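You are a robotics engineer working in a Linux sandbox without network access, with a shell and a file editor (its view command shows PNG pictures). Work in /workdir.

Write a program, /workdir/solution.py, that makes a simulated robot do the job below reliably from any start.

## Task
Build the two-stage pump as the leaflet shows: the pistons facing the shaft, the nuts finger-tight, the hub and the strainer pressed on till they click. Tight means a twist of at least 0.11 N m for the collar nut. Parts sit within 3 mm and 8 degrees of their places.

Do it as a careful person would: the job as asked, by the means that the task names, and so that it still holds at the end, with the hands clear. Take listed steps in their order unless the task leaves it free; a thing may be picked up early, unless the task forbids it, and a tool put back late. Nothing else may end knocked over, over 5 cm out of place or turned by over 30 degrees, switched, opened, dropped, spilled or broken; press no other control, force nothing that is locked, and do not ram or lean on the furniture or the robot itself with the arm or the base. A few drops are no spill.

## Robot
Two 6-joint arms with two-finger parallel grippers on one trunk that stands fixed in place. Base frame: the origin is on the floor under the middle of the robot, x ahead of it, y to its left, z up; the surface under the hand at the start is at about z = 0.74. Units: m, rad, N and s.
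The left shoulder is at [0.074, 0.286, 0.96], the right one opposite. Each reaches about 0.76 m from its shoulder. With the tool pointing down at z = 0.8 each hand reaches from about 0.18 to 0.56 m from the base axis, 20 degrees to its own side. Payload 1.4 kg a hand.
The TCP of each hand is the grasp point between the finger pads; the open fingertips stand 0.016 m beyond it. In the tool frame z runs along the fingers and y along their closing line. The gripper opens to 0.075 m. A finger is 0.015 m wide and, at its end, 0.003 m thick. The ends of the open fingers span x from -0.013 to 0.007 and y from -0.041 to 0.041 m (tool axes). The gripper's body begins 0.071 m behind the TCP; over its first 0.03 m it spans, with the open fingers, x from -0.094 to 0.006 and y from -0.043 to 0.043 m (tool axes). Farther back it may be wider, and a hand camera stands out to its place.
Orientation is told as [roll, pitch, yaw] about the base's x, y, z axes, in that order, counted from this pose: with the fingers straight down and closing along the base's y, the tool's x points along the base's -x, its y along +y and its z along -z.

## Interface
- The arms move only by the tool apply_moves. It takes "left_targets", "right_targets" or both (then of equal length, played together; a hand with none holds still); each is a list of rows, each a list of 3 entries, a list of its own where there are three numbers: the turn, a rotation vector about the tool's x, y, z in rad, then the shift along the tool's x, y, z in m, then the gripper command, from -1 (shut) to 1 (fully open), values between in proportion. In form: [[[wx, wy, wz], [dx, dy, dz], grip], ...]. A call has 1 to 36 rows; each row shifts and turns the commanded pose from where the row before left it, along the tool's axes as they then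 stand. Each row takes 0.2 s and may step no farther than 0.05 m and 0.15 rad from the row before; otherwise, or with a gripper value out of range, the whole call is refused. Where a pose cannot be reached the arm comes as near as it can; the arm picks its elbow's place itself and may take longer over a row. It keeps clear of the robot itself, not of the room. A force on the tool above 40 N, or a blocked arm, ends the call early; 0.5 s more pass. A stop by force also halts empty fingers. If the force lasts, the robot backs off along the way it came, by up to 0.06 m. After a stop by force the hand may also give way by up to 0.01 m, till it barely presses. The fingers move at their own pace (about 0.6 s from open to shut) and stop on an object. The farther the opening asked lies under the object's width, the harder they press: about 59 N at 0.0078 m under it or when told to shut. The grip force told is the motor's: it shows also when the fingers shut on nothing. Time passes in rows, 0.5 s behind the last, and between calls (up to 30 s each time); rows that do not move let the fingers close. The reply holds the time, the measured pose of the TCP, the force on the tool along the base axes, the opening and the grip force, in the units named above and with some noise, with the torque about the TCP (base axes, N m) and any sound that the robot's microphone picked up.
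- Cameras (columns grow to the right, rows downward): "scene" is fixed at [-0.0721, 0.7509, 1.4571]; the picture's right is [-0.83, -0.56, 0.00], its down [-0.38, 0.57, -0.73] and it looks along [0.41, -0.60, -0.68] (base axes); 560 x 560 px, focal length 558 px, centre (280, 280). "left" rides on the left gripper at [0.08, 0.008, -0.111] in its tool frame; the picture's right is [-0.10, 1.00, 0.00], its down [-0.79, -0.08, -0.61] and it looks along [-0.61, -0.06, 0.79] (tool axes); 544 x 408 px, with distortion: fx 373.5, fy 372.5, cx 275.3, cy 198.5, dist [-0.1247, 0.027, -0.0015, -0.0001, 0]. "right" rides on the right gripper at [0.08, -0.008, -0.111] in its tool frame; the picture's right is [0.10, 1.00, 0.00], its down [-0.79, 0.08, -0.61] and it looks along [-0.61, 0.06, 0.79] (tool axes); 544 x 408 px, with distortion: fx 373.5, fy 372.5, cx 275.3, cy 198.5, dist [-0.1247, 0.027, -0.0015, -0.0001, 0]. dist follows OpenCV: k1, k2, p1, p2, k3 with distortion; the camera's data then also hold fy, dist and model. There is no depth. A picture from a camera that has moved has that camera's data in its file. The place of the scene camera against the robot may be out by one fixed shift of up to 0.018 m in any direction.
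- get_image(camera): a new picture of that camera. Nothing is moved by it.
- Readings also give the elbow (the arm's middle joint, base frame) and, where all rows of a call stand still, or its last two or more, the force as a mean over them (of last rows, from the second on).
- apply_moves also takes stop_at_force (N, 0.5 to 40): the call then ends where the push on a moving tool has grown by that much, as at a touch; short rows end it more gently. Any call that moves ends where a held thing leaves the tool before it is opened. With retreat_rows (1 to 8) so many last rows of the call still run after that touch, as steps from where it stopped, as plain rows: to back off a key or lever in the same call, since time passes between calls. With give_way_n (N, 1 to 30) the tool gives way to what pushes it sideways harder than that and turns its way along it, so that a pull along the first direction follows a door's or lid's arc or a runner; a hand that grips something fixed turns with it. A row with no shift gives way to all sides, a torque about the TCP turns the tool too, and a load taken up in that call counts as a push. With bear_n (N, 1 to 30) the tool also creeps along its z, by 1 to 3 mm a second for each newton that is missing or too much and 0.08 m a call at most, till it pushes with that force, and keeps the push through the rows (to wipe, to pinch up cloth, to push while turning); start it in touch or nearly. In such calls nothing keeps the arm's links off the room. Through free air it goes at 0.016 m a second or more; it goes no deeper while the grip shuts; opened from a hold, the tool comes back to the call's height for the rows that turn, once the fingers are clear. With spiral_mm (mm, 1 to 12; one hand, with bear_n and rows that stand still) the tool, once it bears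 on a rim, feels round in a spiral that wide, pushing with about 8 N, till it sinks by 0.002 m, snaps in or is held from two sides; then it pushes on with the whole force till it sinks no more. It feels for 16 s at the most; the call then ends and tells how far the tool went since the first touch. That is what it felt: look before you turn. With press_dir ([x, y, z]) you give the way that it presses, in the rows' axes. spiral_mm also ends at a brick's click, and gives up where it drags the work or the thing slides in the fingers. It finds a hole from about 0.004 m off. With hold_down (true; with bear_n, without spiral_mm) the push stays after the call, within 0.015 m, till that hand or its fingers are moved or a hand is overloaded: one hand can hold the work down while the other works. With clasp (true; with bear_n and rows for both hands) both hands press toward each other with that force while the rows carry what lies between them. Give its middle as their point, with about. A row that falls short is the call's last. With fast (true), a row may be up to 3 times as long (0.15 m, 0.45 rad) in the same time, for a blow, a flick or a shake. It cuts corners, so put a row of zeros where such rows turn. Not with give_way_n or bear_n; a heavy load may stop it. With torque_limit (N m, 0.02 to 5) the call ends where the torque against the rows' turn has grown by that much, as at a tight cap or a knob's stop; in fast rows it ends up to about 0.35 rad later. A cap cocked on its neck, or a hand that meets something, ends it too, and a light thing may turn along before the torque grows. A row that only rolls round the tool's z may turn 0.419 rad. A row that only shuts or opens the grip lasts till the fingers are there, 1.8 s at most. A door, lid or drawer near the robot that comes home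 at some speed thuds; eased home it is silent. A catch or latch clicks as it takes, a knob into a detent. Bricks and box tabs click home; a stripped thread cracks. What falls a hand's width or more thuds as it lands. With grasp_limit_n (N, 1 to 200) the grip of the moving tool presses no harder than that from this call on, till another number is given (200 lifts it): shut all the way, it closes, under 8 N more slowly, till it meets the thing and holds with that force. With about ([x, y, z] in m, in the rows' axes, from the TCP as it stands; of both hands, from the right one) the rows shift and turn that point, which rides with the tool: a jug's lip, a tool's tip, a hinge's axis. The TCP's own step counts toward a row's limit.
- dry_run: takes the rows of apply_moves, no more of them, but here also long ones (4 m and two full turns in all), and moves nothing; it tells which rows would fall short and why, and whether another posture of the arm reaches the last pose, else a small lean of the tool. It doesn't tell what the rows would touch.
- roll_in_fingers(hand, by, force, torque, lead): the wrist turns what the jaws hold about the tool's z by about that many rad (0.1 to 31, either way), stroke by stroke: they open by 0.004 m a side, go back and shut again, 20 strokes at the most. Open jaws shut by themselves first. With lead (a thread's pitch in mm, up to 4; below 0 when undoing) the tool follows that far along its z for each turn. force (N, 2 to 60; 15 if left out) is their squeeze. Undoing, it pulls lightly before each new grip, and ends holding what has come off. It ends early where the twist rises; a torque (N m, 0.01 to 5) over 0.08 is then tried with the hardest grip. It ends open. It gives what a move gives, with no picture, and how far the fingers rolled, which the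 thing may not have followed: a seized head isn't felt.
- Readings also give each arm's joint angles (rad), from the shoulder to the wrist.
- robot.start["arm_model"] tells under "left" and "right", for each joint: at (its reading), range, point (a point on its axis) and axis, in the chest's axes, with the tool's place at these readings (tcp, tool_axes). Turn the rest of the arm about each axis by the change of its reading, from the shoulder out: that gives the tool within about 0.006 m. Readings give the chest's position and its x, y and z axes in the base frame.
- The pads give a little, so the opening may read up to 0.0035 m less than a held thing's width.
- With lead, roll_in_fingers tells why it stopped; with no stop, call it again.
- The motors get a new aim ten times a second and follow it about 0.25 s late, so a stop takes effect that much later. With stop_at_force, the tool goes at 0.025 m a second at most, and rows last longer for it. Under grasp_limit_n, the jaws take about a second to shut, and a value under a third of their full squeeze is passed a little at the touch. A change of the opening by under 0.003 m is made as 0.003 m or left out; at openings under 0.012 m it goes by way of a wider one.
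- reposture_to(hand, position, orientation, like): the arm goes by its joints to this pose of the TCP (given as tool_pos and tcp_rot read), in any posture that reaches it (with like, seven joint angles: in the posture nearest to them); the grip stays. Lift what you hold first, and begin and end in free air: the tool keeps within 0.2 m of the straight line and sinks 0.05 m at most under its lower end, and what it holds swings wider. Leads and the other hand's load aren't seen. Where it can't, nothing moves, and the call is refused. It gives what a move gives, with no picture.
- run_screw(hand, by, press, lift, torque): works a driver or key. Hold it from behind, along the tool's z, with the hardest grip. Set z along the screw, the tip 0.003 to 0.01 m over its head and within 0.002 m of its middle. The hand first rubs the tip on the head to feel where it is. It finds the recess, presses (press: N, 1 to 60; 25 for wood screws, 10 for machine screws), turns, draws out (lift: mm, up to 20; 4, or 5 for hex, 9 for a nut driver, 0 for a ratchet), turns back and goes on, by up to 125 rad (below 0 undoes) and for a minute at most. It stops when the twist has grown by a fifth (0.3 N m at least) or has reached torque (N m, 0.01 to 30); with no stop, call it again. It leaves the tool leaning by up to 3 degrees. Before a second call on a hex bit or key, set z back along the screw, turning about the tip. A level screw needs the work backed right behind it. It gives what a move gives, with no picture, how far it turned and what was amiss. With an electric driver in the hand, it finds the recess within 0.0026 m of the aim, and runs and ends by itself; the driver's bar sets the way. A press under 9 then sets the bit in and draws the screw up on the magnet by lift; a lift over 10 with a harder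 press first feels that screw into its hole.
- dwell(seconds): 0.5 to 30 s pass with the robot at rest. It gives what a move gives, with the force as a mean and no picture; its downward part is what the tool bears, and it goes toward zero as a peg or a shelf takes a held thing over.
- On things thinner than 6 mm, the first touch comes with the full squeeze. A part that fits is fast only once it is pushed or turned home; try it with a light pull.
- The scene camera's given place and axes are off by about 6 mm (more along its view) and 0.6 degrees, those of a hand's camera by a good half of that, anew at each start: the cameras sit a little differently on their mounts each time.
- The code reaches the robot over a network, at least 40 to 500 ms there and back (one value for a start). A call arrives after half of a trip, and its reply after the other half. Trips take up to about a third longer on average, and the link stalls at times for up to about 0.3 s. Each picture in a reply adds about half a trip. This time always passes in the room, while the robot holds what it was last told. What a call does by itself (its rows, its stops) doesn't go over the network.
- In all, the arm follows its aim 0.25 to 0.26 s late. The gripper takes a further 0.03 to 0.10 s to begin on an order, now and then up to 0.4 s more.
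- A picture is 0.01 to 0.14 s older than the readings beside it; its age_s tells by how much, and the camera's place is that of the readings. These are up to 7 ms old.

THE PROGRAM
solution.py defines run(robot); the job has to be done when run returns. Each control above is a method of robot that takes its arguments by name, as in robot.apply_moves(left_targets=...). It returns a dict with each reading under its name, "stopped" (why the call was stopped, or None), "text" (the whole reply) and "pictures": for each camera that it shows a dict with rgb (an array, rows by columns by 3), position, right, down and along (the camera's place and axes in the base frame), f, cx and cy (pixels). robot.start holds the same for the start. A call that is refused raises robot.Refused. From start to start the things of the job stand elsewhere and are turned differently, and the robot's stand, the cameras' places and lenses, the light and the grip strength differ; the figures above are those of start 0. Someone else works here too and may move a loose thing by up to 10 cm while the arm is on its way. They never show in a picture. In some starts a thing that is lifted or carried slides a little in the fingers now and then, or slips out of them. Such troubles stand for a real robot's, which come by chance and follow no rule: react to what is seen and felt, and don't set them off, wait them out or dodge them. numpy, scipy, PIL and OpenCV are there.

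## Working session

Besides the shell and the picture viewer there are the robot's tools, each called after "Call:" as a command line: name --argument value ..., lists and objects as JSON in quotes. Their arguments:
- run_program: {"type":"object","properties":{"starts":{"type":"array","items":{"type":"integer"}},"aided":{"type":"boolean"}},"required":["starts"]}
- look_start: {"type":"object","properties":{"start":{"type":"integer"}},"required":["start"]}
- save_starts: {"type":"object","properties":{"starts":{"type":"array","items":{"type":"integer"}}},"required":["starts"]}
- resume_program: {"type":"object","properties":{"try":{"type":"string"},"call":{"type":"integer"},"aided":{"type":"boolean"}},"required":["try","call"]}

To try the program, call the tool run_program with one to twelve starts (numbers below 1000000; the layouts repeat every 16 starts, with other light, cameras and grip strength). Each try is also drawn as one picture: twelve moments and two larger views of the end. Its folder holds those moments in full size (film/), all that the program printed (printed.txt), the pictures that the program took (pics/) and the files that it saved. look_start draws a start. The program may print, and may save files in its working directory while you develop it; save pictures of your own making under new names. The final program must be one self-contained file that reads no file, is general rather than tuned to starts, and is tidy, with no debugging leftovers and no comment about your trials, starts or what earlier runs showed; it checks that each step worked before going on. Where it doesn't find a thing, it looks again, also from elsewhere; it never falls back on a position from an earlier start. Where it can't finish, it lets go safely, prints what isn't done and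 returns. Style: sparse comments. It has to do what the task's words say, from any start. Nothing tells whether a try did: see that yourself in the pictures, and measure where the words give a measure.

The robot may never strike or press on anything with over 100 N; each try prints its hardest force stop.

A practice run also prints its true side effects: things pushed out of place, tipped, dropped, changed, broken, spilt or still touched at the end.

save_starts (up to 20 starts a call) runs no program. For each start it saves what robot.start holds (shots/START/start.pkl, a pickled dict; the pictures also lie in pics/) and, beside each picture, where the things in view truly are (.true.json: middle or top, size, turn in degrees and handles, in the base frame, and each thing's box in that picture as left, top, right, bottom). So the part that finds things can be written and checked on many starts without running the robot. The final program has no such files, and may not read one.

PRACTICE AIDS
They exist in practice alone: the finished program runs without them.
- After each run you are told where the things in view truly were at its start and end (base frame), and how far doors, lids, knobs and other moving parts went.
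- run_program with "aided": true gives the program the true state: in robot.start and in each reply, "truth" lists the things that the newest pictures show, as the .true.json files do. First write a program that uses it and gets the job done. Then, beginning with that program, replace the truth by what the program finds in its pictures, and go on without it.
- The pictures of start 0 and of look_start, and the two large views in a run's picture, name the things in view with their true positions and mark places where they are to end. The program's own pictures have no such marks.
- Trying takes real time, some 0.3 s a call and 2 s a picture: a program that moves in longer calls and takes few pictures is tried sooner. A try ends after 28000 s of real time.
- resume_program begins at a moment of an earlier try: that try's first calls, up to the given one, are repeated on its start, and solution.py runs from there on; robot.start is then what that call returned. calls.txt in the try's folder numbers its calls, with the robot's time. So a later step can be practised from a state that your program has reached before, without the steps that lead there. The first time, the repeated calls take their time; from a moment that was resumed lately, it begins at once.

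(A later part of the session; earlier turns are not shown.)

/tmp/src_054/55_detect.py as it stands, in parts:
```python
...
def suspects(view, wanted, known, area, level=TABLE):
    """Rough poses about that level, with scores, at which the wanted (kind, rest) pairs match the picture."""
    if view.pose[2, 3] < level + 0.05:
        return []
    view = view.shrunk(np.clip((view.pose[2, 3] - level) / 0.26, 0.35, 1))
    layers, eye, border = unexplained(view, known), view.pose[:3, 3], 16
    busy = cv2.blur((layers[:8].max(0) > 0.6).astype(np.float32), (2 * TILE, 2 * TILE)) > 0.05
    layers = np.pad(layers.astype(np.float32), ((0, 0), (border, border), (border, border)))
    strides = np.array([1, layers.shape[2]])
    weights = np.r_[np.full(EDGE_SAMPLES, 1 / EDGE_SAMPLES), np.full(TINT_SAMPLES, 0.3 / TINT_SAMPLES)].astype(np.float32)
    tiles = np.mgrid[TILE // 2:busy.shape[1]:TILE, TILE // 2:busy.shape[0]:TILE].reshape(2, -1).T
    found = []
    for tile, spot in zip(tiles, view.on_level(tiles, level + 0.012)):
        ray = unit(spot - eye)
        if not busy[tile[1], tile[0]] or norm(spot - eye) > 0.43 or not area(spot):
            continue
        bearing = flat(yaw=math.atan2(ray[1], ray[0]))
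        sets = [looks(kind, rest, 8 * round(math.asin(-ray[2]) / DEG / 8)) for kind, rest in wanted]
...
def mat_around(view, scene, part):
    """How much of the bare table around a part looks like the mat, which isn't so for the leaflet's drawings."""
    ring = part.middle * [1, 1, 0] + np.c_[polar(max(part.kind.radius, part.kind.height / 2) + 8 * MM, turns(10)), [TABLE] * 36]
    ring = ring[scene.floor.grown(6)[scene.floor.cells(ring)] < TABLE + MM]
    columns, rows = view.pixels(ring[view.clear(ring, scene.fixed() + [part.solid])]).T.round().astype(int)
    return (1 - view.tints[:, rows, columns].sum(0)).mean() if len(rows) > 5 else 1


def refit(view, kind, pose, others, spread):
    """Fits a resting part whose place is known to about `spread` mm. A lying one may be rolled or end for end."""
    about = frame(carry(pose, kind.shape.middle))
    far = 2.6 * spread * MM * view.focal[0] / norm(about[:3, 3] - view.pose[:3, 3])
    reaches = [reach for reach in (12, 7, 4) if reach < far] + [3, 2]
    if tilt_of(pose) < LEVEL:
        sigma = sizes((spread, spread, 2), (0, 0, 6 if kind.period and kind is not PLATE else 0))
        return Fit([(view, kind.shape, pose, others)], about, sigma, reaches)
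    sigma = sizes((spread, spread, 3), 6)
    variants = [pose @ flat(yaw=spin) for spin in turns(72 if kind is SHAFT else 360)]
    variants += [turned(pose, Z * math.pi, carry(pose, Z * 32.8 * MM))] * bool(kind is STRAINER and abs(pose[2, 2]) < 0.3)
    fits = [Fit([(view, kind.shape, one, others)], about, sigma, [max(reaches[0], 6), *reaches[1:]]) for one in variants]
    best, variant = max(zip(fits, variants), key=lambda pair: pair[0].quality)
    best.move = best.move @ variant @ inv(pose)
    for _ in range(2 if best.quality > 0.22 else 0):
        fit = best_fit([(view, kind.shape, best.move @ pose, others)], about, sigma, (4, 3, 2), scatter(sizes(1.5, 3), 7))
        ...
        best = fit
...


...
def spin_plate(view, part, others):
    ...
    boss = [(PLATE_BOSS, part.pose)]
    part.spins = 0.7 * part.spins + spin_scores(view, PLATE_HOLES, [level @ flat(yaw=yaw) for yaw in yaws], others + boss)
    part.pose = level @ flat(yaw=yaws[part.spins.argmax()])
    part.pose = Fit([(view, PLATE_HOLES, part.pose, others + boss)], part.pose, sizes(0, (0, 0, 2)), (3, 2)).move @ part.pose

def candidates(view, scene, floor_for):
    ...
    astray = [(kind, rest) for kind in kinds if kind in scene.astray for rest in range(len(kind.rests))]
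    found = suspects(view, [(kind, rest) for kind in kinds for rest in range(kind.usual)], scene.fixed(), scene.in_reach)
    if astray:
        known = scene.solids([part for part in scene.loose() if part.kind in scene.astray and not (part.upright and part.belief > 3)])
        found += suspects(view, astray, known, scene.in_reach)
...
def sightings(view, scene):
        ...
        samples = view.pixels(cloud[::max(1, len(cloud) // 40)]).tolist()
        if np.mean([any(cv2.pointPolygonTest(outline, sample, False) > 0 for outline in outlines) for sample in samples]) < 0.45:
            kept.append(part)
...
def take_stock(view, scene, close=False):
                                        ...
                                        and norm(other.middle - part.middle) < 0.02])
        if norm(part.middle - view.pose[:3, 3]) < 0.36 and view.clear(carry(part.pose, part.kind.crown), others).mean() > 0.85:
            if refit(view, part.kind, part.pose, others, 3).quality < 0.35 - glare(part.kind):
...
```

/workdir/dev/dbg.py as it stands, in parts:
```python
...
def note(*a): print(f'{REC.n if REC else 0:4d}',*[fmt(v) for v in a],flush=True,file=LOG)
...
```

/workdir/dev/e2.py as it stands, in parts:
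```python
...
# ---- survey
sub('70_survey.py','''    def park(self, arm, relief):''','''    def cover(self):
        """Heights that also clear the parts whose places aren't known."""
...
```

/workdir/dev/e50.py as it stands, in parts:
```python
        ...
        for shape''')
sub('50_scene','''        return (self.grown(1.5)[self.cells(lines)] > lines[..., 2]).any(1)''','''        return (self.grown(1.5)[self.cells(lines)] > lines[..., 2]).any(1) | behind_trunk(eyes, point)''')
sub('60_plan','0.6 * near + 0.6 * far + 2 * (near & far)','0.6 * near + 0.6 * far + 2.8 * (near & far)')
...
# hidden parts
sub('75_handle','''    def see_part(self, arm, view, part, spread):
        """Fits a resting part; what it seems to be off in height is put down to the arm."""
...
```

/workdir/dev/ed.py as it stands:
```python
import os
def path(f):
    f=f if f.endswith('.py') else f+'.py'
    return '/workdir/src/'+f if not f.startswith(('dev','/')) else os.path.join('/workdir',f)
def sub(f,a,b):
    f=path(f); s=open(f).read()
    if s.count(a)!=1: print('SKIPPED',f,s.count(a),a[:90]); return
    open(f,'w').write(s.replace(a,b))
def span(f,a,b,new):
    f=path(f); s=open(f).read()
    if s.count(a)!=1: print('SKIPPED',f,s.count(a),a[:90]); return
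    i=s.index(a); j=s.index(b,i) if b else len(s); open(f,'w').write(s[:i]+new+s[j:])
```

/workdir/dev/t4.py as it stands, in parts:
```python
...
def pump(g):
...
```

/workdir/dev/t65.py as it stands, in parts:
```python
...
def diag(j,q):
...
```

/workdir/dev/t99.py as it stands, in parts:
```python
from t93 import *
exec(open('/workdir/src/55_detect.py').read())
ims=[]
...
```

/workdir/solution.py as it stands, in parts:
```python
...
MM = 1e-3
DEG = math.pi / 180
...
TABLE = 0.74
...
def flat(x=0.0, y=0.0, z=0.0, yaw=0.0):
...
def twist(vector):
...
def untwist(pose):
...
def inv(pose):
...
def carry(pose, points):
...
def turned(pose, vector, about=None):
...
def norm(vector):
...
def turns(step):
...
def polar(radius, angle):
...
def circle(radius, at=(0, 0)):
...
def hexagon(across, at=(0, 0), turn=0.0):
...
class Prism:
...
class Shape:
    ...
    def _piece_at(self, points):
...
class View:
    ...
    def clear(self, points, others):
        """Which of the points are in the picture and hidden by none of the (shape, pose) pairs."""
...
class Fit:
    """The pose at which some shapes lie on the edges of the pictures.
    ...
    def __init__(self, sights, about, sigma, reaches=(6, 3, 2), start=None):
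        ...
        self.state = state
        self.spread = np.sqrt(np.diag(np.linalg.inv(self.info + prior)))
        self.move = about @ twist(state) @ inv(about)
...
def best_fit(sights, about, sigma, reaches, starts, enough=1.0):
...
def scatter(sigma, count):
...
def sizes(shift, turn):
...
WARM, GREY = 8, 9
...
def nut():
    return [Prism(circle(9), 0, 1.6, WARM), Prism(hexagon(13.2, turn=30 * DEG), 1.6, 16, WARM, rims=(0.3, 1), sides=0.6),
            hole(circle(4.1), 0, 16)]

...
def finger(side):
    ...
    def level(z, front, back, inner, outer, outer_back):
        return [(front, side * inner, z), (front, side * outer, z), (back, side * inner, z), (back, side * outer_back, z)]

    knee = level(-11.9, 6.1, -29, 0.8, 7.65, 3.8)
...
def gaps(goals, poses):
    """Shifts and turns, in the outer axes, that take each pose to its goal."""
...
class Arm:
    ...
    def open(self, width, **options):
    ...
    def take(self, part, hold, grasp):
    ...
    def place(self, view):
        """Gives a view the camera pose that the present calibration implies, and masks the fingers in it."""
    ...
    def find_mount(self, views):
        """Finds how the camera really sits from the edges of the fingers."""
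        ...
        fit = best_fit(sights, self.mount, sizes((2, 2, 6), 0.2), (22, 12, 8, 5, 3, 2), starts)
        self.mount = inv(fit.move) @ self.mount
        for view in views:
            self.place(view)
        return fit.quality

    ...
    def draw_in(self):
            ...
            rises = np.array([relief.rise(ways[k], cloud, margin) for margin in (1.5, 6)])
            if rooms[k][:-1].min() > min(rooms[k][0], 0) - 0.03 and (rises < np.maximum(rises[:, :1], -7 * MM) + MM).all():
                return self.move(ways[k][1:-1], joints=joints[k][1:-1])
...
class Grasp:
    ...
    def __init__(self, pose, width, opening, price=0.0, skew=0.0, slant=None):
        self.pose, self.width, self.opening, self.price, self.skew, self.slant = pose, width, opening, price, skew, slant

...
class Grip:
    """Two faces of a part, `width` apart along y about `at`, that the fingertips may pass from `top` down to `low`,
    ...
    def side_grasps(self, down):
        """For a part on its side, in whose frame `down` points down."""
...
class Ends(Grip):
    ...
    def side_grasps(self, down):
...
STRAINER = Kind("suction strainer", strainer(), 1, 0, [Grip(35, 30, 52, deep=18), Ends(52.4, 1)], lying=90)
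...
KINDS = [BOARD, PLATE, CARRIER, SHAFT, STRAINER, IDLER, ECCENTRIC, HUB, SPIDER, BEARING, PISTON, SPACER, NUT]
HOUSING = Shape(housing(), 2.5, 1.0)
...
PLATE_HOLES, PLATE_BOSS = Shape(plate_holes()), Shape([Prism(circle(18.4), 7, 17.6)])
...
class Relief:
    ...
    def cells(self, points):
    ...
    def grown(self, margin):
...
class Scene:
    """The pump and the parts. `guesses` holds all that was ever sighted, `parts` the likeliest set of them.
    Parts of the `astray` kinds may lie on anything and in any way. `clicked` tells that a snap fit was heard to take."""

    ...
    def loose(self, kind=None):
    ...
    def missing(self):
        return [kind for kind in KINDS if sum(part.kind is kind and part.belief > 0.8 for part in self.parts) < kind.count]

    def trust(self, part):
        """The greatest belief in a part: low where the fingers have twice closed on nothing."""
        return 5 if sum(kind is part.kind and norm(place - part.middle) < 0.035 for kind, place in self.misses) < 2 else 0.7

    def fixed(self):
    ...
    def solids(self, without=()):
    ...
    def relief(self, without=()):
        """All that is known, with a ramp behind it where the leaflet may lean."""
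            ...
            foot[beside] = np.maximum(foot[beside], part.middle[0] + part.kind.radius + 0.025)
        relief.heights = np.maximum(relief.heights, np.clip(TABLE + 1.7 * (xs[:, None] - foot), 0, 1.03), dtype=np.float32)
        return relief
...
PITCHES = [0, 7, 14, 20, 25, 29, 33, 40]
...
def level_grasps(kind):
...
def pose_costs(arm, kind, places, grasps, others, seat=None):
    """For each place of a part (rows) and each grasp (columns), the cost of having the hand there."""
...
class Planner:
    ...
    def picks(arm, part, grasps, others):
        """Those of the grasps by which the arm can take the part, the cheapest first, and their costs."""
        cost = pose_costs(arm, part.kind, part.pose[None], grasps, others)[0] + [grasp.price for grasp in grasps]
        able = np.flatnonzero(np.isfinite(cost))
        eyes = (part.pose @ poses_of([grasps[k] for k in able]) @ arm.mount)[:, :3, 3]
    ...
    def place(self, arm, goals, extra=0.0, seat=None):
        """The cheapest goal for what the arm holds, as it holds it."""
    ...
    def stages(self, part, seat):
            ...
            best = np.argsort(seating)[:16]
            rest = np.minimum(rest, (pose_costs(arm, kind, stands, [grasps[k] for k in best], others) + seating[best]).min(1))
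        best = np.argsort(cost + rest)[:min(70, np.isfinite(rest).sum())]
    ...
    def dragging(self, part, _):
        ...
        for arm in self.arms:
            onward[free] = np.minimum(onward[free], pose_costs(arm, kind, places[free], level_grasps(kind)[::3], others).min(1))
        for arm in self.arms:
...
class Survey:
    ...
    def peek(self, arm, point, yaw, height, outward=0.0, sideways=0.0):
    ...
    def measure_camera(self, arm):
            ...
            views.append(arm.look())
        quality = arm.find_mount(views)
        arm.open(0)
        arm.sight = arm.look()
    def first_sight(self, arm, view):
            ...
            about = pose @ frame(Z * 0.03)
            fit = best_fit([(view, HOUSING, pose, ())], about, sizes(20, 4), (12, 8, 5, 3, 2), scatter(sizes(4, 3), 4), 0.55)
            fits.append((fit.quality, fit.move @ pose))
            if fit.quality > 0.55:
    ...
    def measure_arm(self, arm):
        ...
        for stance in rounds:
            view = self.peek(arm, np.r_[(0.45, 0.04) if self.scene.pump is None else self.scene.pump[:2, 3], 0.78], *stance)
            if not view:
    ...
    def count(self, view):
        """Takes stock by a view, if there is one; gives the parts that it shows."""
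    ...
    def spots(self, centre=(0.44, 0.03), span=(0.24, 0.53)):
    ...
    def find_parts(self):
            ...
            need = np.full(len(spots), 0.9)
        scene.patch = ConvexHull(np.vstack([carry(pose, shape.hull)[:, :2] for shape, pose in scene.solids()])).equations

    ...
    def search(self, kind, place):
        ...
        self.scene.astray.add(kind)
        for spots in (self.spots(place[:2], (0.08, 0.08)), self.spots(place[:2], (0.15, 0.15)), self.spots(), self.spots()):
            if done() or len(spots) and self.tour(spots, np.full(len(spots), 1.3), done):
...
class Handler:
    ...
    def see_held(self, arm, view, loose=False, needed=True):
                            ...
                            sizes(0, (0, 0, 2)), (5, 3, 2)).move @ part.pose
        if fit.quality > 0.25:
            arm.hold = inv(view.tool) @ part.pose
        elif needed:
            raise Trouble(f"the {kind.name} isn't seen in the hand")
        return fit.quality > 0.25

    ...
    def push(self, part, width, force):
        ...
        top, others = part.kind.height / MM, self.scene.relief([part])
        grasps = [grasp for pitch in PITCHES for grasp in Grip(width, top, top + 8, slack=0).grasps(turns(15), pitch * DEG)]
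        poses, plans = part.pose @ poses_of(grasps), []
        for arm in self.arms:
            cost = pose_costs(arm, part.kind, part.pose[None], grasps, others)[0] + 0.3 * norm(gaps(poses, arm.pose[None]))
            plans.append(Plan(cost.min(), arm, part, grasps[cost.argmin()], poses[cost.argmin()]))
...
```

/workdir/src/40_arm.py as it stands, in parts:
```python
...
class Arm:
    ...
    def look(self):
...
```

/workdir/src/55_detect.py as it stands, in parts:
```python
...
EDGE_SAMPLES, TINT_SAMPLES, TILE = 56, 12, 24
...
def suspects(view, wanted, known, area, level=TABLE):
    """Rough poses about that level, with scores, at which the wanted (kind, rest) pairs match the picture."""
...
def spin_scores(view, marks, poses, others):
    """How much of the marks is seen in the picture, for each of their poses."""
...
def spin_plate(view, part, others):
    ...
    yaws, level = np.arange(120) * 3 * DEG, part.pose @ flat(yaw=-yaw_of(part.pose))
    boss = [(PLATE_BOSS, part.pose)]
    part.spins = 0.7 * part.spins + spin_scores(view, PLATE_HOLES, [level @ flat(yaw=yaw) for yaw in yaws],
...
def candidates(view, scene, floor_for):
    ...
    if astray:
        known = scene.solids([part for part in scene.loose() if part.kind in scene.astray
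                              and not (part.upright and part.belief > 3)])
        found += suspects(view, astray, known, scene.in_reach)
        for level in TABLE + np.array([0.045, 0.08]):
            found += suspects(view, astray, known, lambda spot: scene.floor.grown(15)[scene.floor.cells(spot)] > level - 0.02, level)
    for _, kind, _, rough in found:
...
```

```bash
cd /workdir; cat > /tmp/e.py <<'E'
import re
def rep(f,a,b):
    p='/workdir/src/%s.py'%f; s=open(p).read()
    pat=r'\s+'.join(re.escape(w) for w in a.split())
    m=re.findall(pat,s)
    if len(m)!=1: print('SKIPPED',f,len(m),a[:50]); return
    open(p,'w').write(re.sub(pat,lambda _:b,s))
rep('10_shape','''inner = np.all([self._piece_at(rows[:, :3] - rows[:, 3:] * (0.2 + np.abs(rows[:, 3:] @ side) * 0.8)[:, None] + 0.8 * side) == index for side in (X, Y, -X, -Y)], 0)''',
'''probes = [rows[:, :3] - rows[:, 3:] * (0.2 + np.abs(rows[:, 3:] @ side) * 0.8)[:, None] + 0.8 * side
                          for side in (X, Y, -X, -Y)]
                inner = np.all([self._piece_at(probe) == index for probe in probes], 0)''')
rep('25_parts','''return [Prism(circle(9), 0, 1.6, WARM), Prism(hexagon(13.2, turn=30 * DEG), 1.6, 16, WARM, rims=(0.3, 1), sides=0.6),''',
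'''return [Prism(circle(9), 0, 1.6, WARM),
            Prism(hexagon(13.2, turn=30 * DEG), 1.6, 16, WARM, rims=(0.3, 1), sides=0.6),''')
rep('25_parts','''return [(front, side * inner, z), (front, side * outer, z), (back, side * inner, z), (back, side * outer_back, z)]''',
'''return [(front, side * inner, z), (front, side * outer, z),
                (back, side * inner, z), (back, side * outer_back, z)]''')
rep('40_arm','''if rooms[k][:-1].min() > min(rooms[k][0], 0) - 0.03 and (rises < np.maximum(rises[:, :1], -7 * MM) + MM).all():''',
'''clear = (rises < np.maximum(rises[:, :1], -7 * MM) + MM).all()
            if clear and rooms[k][:-1].min() > min(rooms[k][0], 0) - 0.03:''')
rep('50_scene','''self.pose, self.width, self.opening, self.price, self.skew, self.slant = pose, width, opening, price, skew, slant''',
'''self.pose, self.width, self.opening = pose, width, opening
        self.price, self.skew, self.slant = price, skew, slant''')
rep('50_scene','''Parts of the `astray` kinds may lie on anything and in any way. `clicked` tells that a snap fit was heard to take."""''',
'''Parts of the `astray` kinds may lie on anything and in any way. `clicked` tells that a snap fit was heard."""''')
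rep('50_scene','''return [kind for kind in KINDS if sum(part.kind is kind and part.belief > 0.8 for part in self.parts) < kind.count]''',
'''sure = [part.kind for part in self.parts if part.belief > 0.8]
        return [kind for kind in KINDS if sure.count(kind) < kind.count]''')
rep('50_scene','''return 5 if sum(kind is part.kind and norm(place - part.middle) < 0.035 for kind, place in self.misses) < 2 else 0.7''',
'''misses = sum(kind is part.kind and norm(place - part.middle) < 0.035 for kind, place in self.misses)
        return 5 if misses < 2 else 0.7''')
rep('50_scene','''relief.heights = np.maximum(relief.heights, np.clip(TABLE + 1.7 * (xs[:, None] - foot), 0, 1.03), dtype=np.float32)''',
'''ramp = np.clip(TABLE + 1.7 * (xs[:, None] - foot), 0, 1.03)
        relief.heights = np.maximum(relief.heights, ramp, dtype=np.float32)''')
rep('50_scene','''def side_grasps(self, down): return []''','''def side_grasps(self, _):
        return []''')
rep('55_detect','''weights = np.r_[np.full(EDGE_SAMPLES, 1 / EDGE_SAMPLES), np.full(TINT_SAMPLES, 0.3 / TINT_SAMPLES)].astype(np.float32)''',
'''weights = np.float32([1 / EDGE_SAMPLES] * EDGE_SAMPLES + [0.3 / TINT_SAMPLES] * TINT_SAMPLES)''')
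rep('55_detect','''ring = part.middle * [1, 1, 0] + np.c_[polar(max(part.kind.radius, part.kind.height / 2) + 8 * MM, turns(10)), [TABLE] * 36]''',
'''radius = max(part.kind.radius, part.kind.height / 2) + 8 * MM
    ring = part.middle * [1, 1, 0] + np.c_[polar(radius, turns(10)), [TABLE] * 36]''')
rep('55_detect','''variants += [turned(pose, Z * math.pi, carry(pose, Z * 32.8 * MM))] * bool(kind is STRAINER and abs(pose[2, 2]) < 0.3)''',
'''if kind is STRAINER and abs(pose[2, 2]) < 0.3:
        variants.append(turned(pose, Z * math.pi, carry(pose, Z * 32.8 * MM)))''')
rep('55_detect','''part.spins = 0.7 * part.spins + spin_scores(view, PLATE_HOLES, [level @ flat(yaw=yaw) for yaw in yaws], others + boss)
part.pose = level @ flat(yaw=yaws[part.spins.argmax()])
part.pose = Fit([(view, PLATE_HOLES, part.pose, others + boss)], part.pose, sizes(0, (0, 0, 2)), (3, 2)).move @ part.pose''',
'''part.spins = 0.7 * part.spins + spin_scores(view, PLATE_HOLES, [level @ flat(yaw=yaw) for yaw in yaws], others)
    pose = level @ flat(yaw=yaws[part.spins.argmax()])
    part.pose = Fit([(view, PLATE_HOLES, pose, others)], pose, sizes(0, (0, 0, 2)), (3, 2)).move @ pose''')
rep('55_detect','''boss = [(PLATE_BOSS, part.pose)]''','''others = others + [(PLATE_BOSS, part.pose)]''')
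rep('55_detect','''found = suspects(view, [(kind, rest) for kind in kinds for rest in range(kind.usual)], scene.fixed(), scene.in_reach)''',
'''usual = [(kind, rest) for kind in kinds for rest in range(kind.usual)]
    found = suspects(view, usual, scene.fixed(), scene.in_reach)''')
rep('55_detect','''known = scene.solids([part for part in scene.loose() if part.kind in scene.astray and not (part.upright and part.belief > 3)])''',
'''known = scene.solids([part for part in scene.loose()
                              if part.kind in scene.astray and not (part.upright and part.belief > 3)])''')
rep('55_detect','''for level in TABLE + np.array([0.045, 0.08]):
found += suspects(view, astray, known, lambda spot: scene.floor.grown(15)[scene.floor.cells(spot)] > level - 0.02, level)''',
'''heights = scene.floor.grown(15)
        for level in TABLE + np.array([0.045, 0.08]):
            found += suspects(view, astray, known, lambda spot: heights[scene.floor.cells(spot)] > level - 0.02, level)''')
rep('55_detect','''if np.mean([any(cv2.pointPolygonTest(outline, sample, False) > 0 for outline in outlines) for sample in samples]) < 0.45:''',
'''covered = [any(cv2.pointPolygonTest(outline, sample, False) > 0 for outline in outlines) for sample in samples]
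        if np.mean(covered) < 0.45:''')
rep('55_detect','''if norm(part.middle - view.pose[:3, 3]) < 0.36 and view.clear(carry(part.pose, part.kind.crown), others).mean() > 0.85:''',
'''near = norm(part.middle - view.pose[:3, 3]) < 0.36
        if near and view.clear(carry(part.pose, part.kind.crown), others).mean() > 0.85:''')
rep('60_plan','''rest = np.minimum(rest, (pose_costs(arm, kind, stands, [grasps[k] for k in best], others) + seating[best]).min(1))''',
'''picking = pose_costs(arm, kind, stands, [grasps[k] for k in best], others)
            rest = np.minimum(rest, (picking + seating[best]).min(1))''')
rep('60_plan','''onward[free] = np.minimum(onward[free], pose_costs(arm, kind, places[free], level_grasps(kind)[::3], others).min(1))''',
'''picking = pose_costs(arm, kind, places[free], level_grasps(kind)[::3], others)
            onward[free] = np.minimum(onward[free], picking.min(1))''')
rep('70_survey','''fit = best_fit([(view, HOUSING, pose, ())], about, sizes(20, 4), (12, 8, 5, 3, 2), scatter(sizes(4, 3), 4), 0.55)''',
'''fit = best_fit([(view, HOUSING, pose, ())], about, sizes(20, 4), (12, 8, 5, 3, 2),
                           scatter(sizes(4, 3), 4), 0.55)''')
rep('70_survey','''view = self.peek(arm, np.r_[(0.45, 0.04) if self.scene.pump is None else self.scene.pump[:2, 3], 0.78], *stance)''',
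'''middle = (0.45, 0.04) if self.scene.pump is None else self.scene.pump[:2, 3]
            view = self.peek(arm, np.r_[middle, 0.78], *stance)''')
rep('70_survey','''scene.patch = ConvexHull(np.vstack([carry(pose, shape.hull)[:, :2] for shape, pose in scene.solids()])).equations''',
'''corners = np.vstack([carry(pose, shape.hull)[:, :2] for shape, pose in scene.solids()])
        scene.patch = ConvexHull(corners).equations''')
rep('70_survey','''for spots in (self.spots(place[:2], (0.08, 0.08)), self.spots(place[:2], (0.15, 0.15)), self.spots(), self.spots()):''',
'''for spots in [self.spots(place[:2], (span, span)) for span in (0.08, 0.15)] + [self.spots()] * 2:''')
rep('70_survey','''quality = arm.find_mount(views)
note("mount", arm.side, quality, untwist(inv(twist(arm.told_mounts[0])) @ arm.mount) * 1e3)  #dbg''','''arm.find_mount(views)''')
rep('40_arm','''self.mount = inv(fit.move) @ self.mount
for view in views:
self.place(view)
return fit.quality''','''if fit.quality > 0.25:
            self.mount = inv(fit.move) @ self.mount
        note("mount", self.side, fit.quality, untwist(inv(twist(self.told_mounts[0])) @ self.mount) * 1e3)  #dbg
        for view in views:
            self.place(view)''')
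rep('75_handle','''grasps = [grasp for pitch in PITCHES for grasp in Grip(width, top, top + 8, slack=0).grasps(turns(15), pitch * DEG)]''',
'''grip = Grip(width, top, top + 8, slack=0)
        grasps = [grasp for pitch in PITCHES for grasp in grip.grasps(turns(15), pitch * DEG)]''')
rep('75_handle','''cost = pose_costs(arm, part.kind, part.pose[None], grasps, others)[0] + 0.3 * norm(gaps(poses, arm.pose[None]))''',
'''cost = pose_costs(arm, part.kind, part.pose[None], grasps, others)[0]
            cost += 0.3 * norm(gaps(poses, arm.pose[None]))''')
rep('20_view','''self.spread = np.sqrt(np.diag(np.linalg.inv(self.info + prior)))''','''self.spread = np.sqrt(np.diag(np.linalg.inv(self.info + prior)))  #dbg''')
E
python /tmp/e.py; ./mk final; awk 'length>120' solution.py; sed -n 1,150p src/55_detect.py
```

```text
2927 lines
# ---------------------------------------------------------------- finding parts in a picture

EDGE_SAMPLES, TINT_SAMPLES, TILE = 56, 12, 24
SHIFTS = np.mgrid[-12:13:2, -12:13:2].reshape(2, -1).T


def spaced(weights, count):
    total = np.cumsum(weights)
    return np.searchsorted(total, (np.arange(count) + 0.5) * total[-1] / count)


@functools.cache
def looks(kind, rest, elevation):
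    """Poses of a resting part at many turns, with the edges and tints that a camera on the -x side sees of each."""
    shape, pose = kind.shape, kind.rests[rest]
    period = 2 * math.pi if rest else 0 if kind is PLATE else kind.period
    step = 0.0055 if period < math.pi else 0.004 if (kind, rest) == (SHAFT, 1) else 0.008
    count = int(period * max(shape.radius, 0.02) / step) + 1
    rows = []
    for yaw in np.arange(count) * period / count:
        placed = flat(yaw=yaw) @ pose
        middle = carry(placed, shape.middle)
        eye = carry(inv(placed), middle + 0.27 * rot(Y * elevation * DEG) @ -X)
        edges = shape.outline(eye)
        length = norm(np.cross(shape.tangents[edges], unit(eye - shape.points[edges])))
        edges = edges[spaced(shape.weights[edges] ** 2 * length, EDGE_SAMPLES)]
        tints = shape.true_colours(eye, placed[2, :3])
        tints = tints if len(tints) else np.array([0])
        tints = tints[spaced(np.bincount(shape.patches[tints])[shape.patches[tints]] ** -0.7, TINT_SAMPLES)]
        points = carry(placed, np.vstack([shape.points[edges], shape.spots[tints]])) - middle
        rows.append((shifted(placed, -middle), middle[2], points, shape.tangents[edges] @ placed[:3, :3].T,
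                     shape.colours[tints]))
    return [np.array(column) for column in zip(*rows)]


def glare(kind):
    """The polished shaft mirrors the mat, so less of its outline shows."""
    return 0.06 * (kind is SHAFT)


def unexplained(view, known):
    """The picture's layers without the edges of the known solids."""
    layers = view.layers()
    marks = np.zeros((8, *layers.shape[1:]), np.uint8)
    for shape, pose in known:
        _, _, pixels, normals, _ = view.edges(shape, pose)
        marks[layer_of(normals), pixels[:, 1].round().astype(int), pixels[:, 0].round().astype(int)] = 1
    marks = np.array([cv2.dilate(mark, np.ones((7, 7))) for mark in marks]) > 0
    marks = marks | np.roll(marks, 1, 0) | np.roll(marks, -1, 0)
    layers[:8][marks] = np.minimum(layers[:8][marks], 0.15)
    layers[8:] -= 1
    return layers


def suspects(view, wanted, known, area, level=TABLE):
    """Rough poses about that level, with scores, at which the wanted (kind, rest) pairs match the picture."""
    if view.pose[2, 3] < level + 0.05:
        return []
    view = view.shrunk(np.clip((view.pose[2, 3] - level) / 0.26, 0.35, 1))
    layers, eye, border = unexplained(view, known), view.pose[:3, 3], 16
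    busy = cv2.blur((layers[:8].max(0) > 0.6).astype(np.float32), (2 * TILE, 2 * TILE)) > 0.05
    layers = np.pad(layers.astype(np.float32), ((0, 0), (border, border), (border, border)))
    strides = np.array([1, layers.shape[2]])
    weights = np.float32([1 / EDGE_SAMPLES] * EDGE_SAMPLES + [0.3 / TINT_SAMPLES] * TINT_SAMPLES)
    tiles = np.mgrid[TILE // 2:busy.shape[1]:TILE, TILE // 2:busy.shape[0]:TILE].reshape(2, -1).T
    found = []
    for tile, spot in zip(tiles, view.on_level(tiles, level + 0.012)):
        ray = unit(spot - eye)
        if not busy[tile[1], tile[0]] or norm(spot - eye) > 0.43 or not area(spot):
            continue
        bearing = flat(yaw=math.atan2(ray[1], ray[0]))
        sets = [looks(kind, rest, 8 * round(math.asin(-ray[2]) / DEG / 8)) for kind, rest in wanted]
        poses, heights, points, tangents, tints = (np.concatenate(column) for column in zip(*sets))
        heights = heights + level + 0.003
        points = carry(bearing, points) + (eye + ray * ((heights - eye[2]) / ray[2])[:, None])[:, None]
        pixels, normals, _ = view.normals(points[:, :EDGE_SAMPLES], carry(bearing, tangents))
        pixels = np.concatenate([pixels, view.pixels(points[:, EDGE_SAMPLES:])], 1)
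        seen = view.shows(pixels, 0)
        cells = np.round(pixels + border).astype(int) @ strides + np.c_[layer_of(normals), tints] * layers[0].size
        cells = np.where(seen, cells, 0)
        scores = np.vstack([np.einsum("ij,ijk->ik", weights * seen[some],
                                      layers.take(cells[some, :, None] + SHIFTS @ strides, mode="clip"))
                            for some in batches(len(cells))])
        scores /= np.maximum(seen @ weights / weights.sum(), 0.7)[:, None]
        first = 0
        for (kind, rest), one in zip(wanted, sets):
            own = scores[first:first + len(one[0])]
            k, shift = np.unravel_index(own.argmax(), own.shape)
            if own[k, shift] > (0.28 if (kind, rest) == (SHAFT, 0) else 0.38 - glare(kind)):
                middle = view.on_level(tile + SHIFTS[shift], heights[first + k])[0]
                found.append((own[k, shift], kind, rest, shifted(bearing @ poses[first + k], middle)))
            first += len(own)
    kept = []
    for suspect in sorted(found, key=lambda row: -row[0]):
        score, kind, rest, pose = suspect
        middle = carry(pose, kind.shape.middle)
        near = [other for other in kept if norm(carry(other[3], other[1].shape.middle) - middle) < 0.014]
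        odd = rest >= kind.usual
        if odd and (sum(other[2] >= other[1].usual for other in kept) > 11
                    or sum(other[1] is kind for other in near) > 3):
            continue
        if not any(other[1:3] == (kind, rest) or other[0] > score + 0.15 for other in near):
            kept.append(suspect)
    return kept


def tint_match(view, kind, pose, others):
    """How well the part's faces show their colours. The worst face counts; of a nut, whose top glints, the best."""
    shape = kind.shape
    index = shape.true_colours(carry(inv(pose), view.pose[:3, 3]), pose[2, :3])
    index = index[view.clear(carry(pose, shape.spots[index] + shape.spot_normals[index] * 1.5 * MM), others)]
    columns, rows = view.pixels(carry(pose, shape.spots[index])).T.round().astype(int)
    shown = view.tints[shape.colours[index] - WARM, rows % view.rgb.shape[0], columns % view.rgb.shape[1]]
    patches = shape.patches[index]
    scores = [(shown[patches == patch].sum() + 3) / ((patches == patch).sum() + 3) for patch in set(patches)]
    return (max if kind is NUT else min)(scores, default=1)


def mat_around(view, scene, part):
    """How much of the bare table around a part looks like the mat, which isn't so for the leaflet's drawings."""
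    radius = max(part.kind.radius, part.kind.height / 2) + 8 * MM
    ring = part.middle * [1, 1, 0] + np.c_[polar(radius, turns(10)), [TABLE] * 36]
    ring = ring[scene.floor.grown(6)[scene.floor.cells(ring)] < TABLE + MM]
    columns, rows = view.pixels(ring[view.clear(ring, scene.fixed() + [part.solid])]).T.round().astype(int)
    return (1 - view.tints[:, rows, columns].sum(0)).mean() if len(rows) > 5 else 1


def refit(view, kind, pose, others, spread):
    """Fits a resting part whose place is known to about `spread` mm. A lying one may be rolled or end for end."""
    about = frame(carry(pose, kind.shape.middle))
    far = 2.6 * spread * MM * view.focal[0] / norm(about[:3, 3] - view.pose[:3, 3])
    reaches = [reach for reach in (12, 7, 4) if reach < far] + [3, 2]
    if tilt_of(pose) < LEVEL:
        sigma = sizes((spread, spread, 2), (0, 0, 6 if kind.period and kind is not PLATE else 0))
        return Fit([(view, kind.shape, pose, others)], about, sigma, reaches)
    sigma = sizes((spread, spread, 3), 6)
    variants = [pose @ flat(yaw=spin) for spin in turns(72 if kind is SHAFT else 360)]
    if kind is STRAINER and abs(pose[2, 2]) < 0.3:
        variants.append(turned(pose, Z * math.pi, carry(pose, Z * 32.8 * MM)))
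    fits = [Fit([(view, kind.shape, one, others)], about, sigma, [max(reaches[0], 6), *reaches[1:]])
            for one in variants]
    best, variant = max(zip(fits, variants), key=lambda pair: pair[0].quality)
    best.move = best.move @ variant @ inv(pose)
    for _ in range(2 if best.quality > 0.22 else 0):
        fit = best_fit([(view, kind.shape, best.move @ pose, others)], about, sigma, (4, 3, 2),
                       scatter(sizes(1.5, 3), 7))
        gain, fit.move = fit.quality - best.quality, fit.move @ best.move
        best = fit
        if gain < 0.03:
            break
```

```bash
cd /workdir; cat > /tmp/e.py <<'E'
from ed import sub
sub('75_handle','view, known = arm.look(), list(scene.guesses)','view, known = arm.look(), set(scene.guesses)')
sub('75_handle','for found in (found for found in scene.loose(part.kind) if found not in known):','for found in set(scene.loose(part.kind)) - known:')
E
cd dev; PYTHONPATH=. python /tmp/e.py; cd ..; head -20 dev/t97.py; ./mk dbg; timeout 500 python dev/t97.py 054_start121 2>&1 | tail -5
```

```text
from t93 import *
if os.environ.get('OLD'):
    exec(open('/tmp/src_049/55_detect.py').read())
else: exec(open('/workdir/src/55_detect.py').read())
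for run in sys.argv[1:]:
    job,TP=truth_model(run); sc=job.scene; last=int([l for l in open('/workdir/runs/%s/log.txt'%run) if 'STATE survey' in l][0].split()[0])
    sc.guesses=[]; sc.astray=set(); sc.sort_out()
    fs=[f.split('/')[-1] for f in sorted(glob.glob('/workdir/runs/%s/v/*'%run))]; first=int(fs[0][:4]); t=time.time(); done=None; k=0
    for k,n in enumerate([n for n in fs if int(n[:4])<=last and ('stock' in n or int(n[:4])==first)]):
        v=view_of(run,n,job); take_stock(v,sc)
        if not sc.missing(): done=k; break
    bad=[(p.kind.name,round(float(p.belief),1),p.middle.round(2).tolist()) for p in sc.parts if not any(q.kind is p.kind and norm(q.middle-p.middle)<0.02 for q in TP)]
    gh=[p for p in sc.guesses if p not in sc.parts and p.belief>0.8]
    print(run,'done',done,'of',k,'missing',[x.name for x in sc.missing()],'wrong',bad,'strong extras',[(p.kind.name.split()[-1],round(float(p.belief),1)) for p in gh],'t %.1f'%((time.time()-t)/(k+1)),flush=True)
3071 lines
    v=view_of(run,n,job); take_stock(v,sc)
                          ~~~~~~~~~~^^^^^^
  File "<string>", line 241, in take_stock
  File "<string>", line 212, in sightings
AttributeError: 'View' object has no attribute 'time'
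```

```bash
cd /workdir; grep -n "def view_of" -A8 dev/lib.py | cut -c1-200; python - <<'E'
s=open('/workdir/dev/lib.py').read()
s+='\nView.time=0.0\n'
open('/workdir/dev/lib.py','w').write(s)
E
timeout 550 python dev/t97.py 054_start121 054_start123 054_start115 2>&1 | tail -5; grep -h "missing" runs/054_start12[13]/log.txt
```

```text
43:def view_of(run,pat,job=None):
44-    f=sorted(glob.glob(glob.glob('/workdir/runs/%s*'%run)[0]+'/v/%s'%pat))[0]; v=pickle.load(open(f,'rb'))
45-    V=View.__new__(View); V.__dict__.update(v['cam']); V.rgb=v['rgb']; V._slopes=V._tints=None; V.opening=v['opening']; V.pose=v['mount']
46-    mask=np.zeros(V.rgb.shape[:2],np.uint8)
47-    for side,shape in FINGERS.items():
48-        for wedge in shape.pieces: cv2.fillConvexPoly(mask,cv2.convexHull(np.round(V.pixels(wedge.corners()*MM+Y*side*V.opening/2)).astype(np.int32)),1)
49-    V.blocked=cv2.dilate(mask,np.ones((5,5),np.uint8))>0; V.pose=v['pose']; V.tool=v['tool']; V.rec=v
50-    if job: V.arm=job.arms[v['side']=='right']
51-    return V
054_start121 done 26 of 26 missing [] wrong [] strong extras [] t 1.4
054_start123 done 28 of 28 missing [] wrong [] strong extras [] t 0.8
054_start115 done 16 of 16 missing [] wrong [] strong extras [] t 0.8
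  75 missing suction strainer
  73 missing coupling hub collar nut
```

```bash
cd /workdir; cp -r src /tmp/src_055; ./mk dbg
```

```text
3071 lines
```

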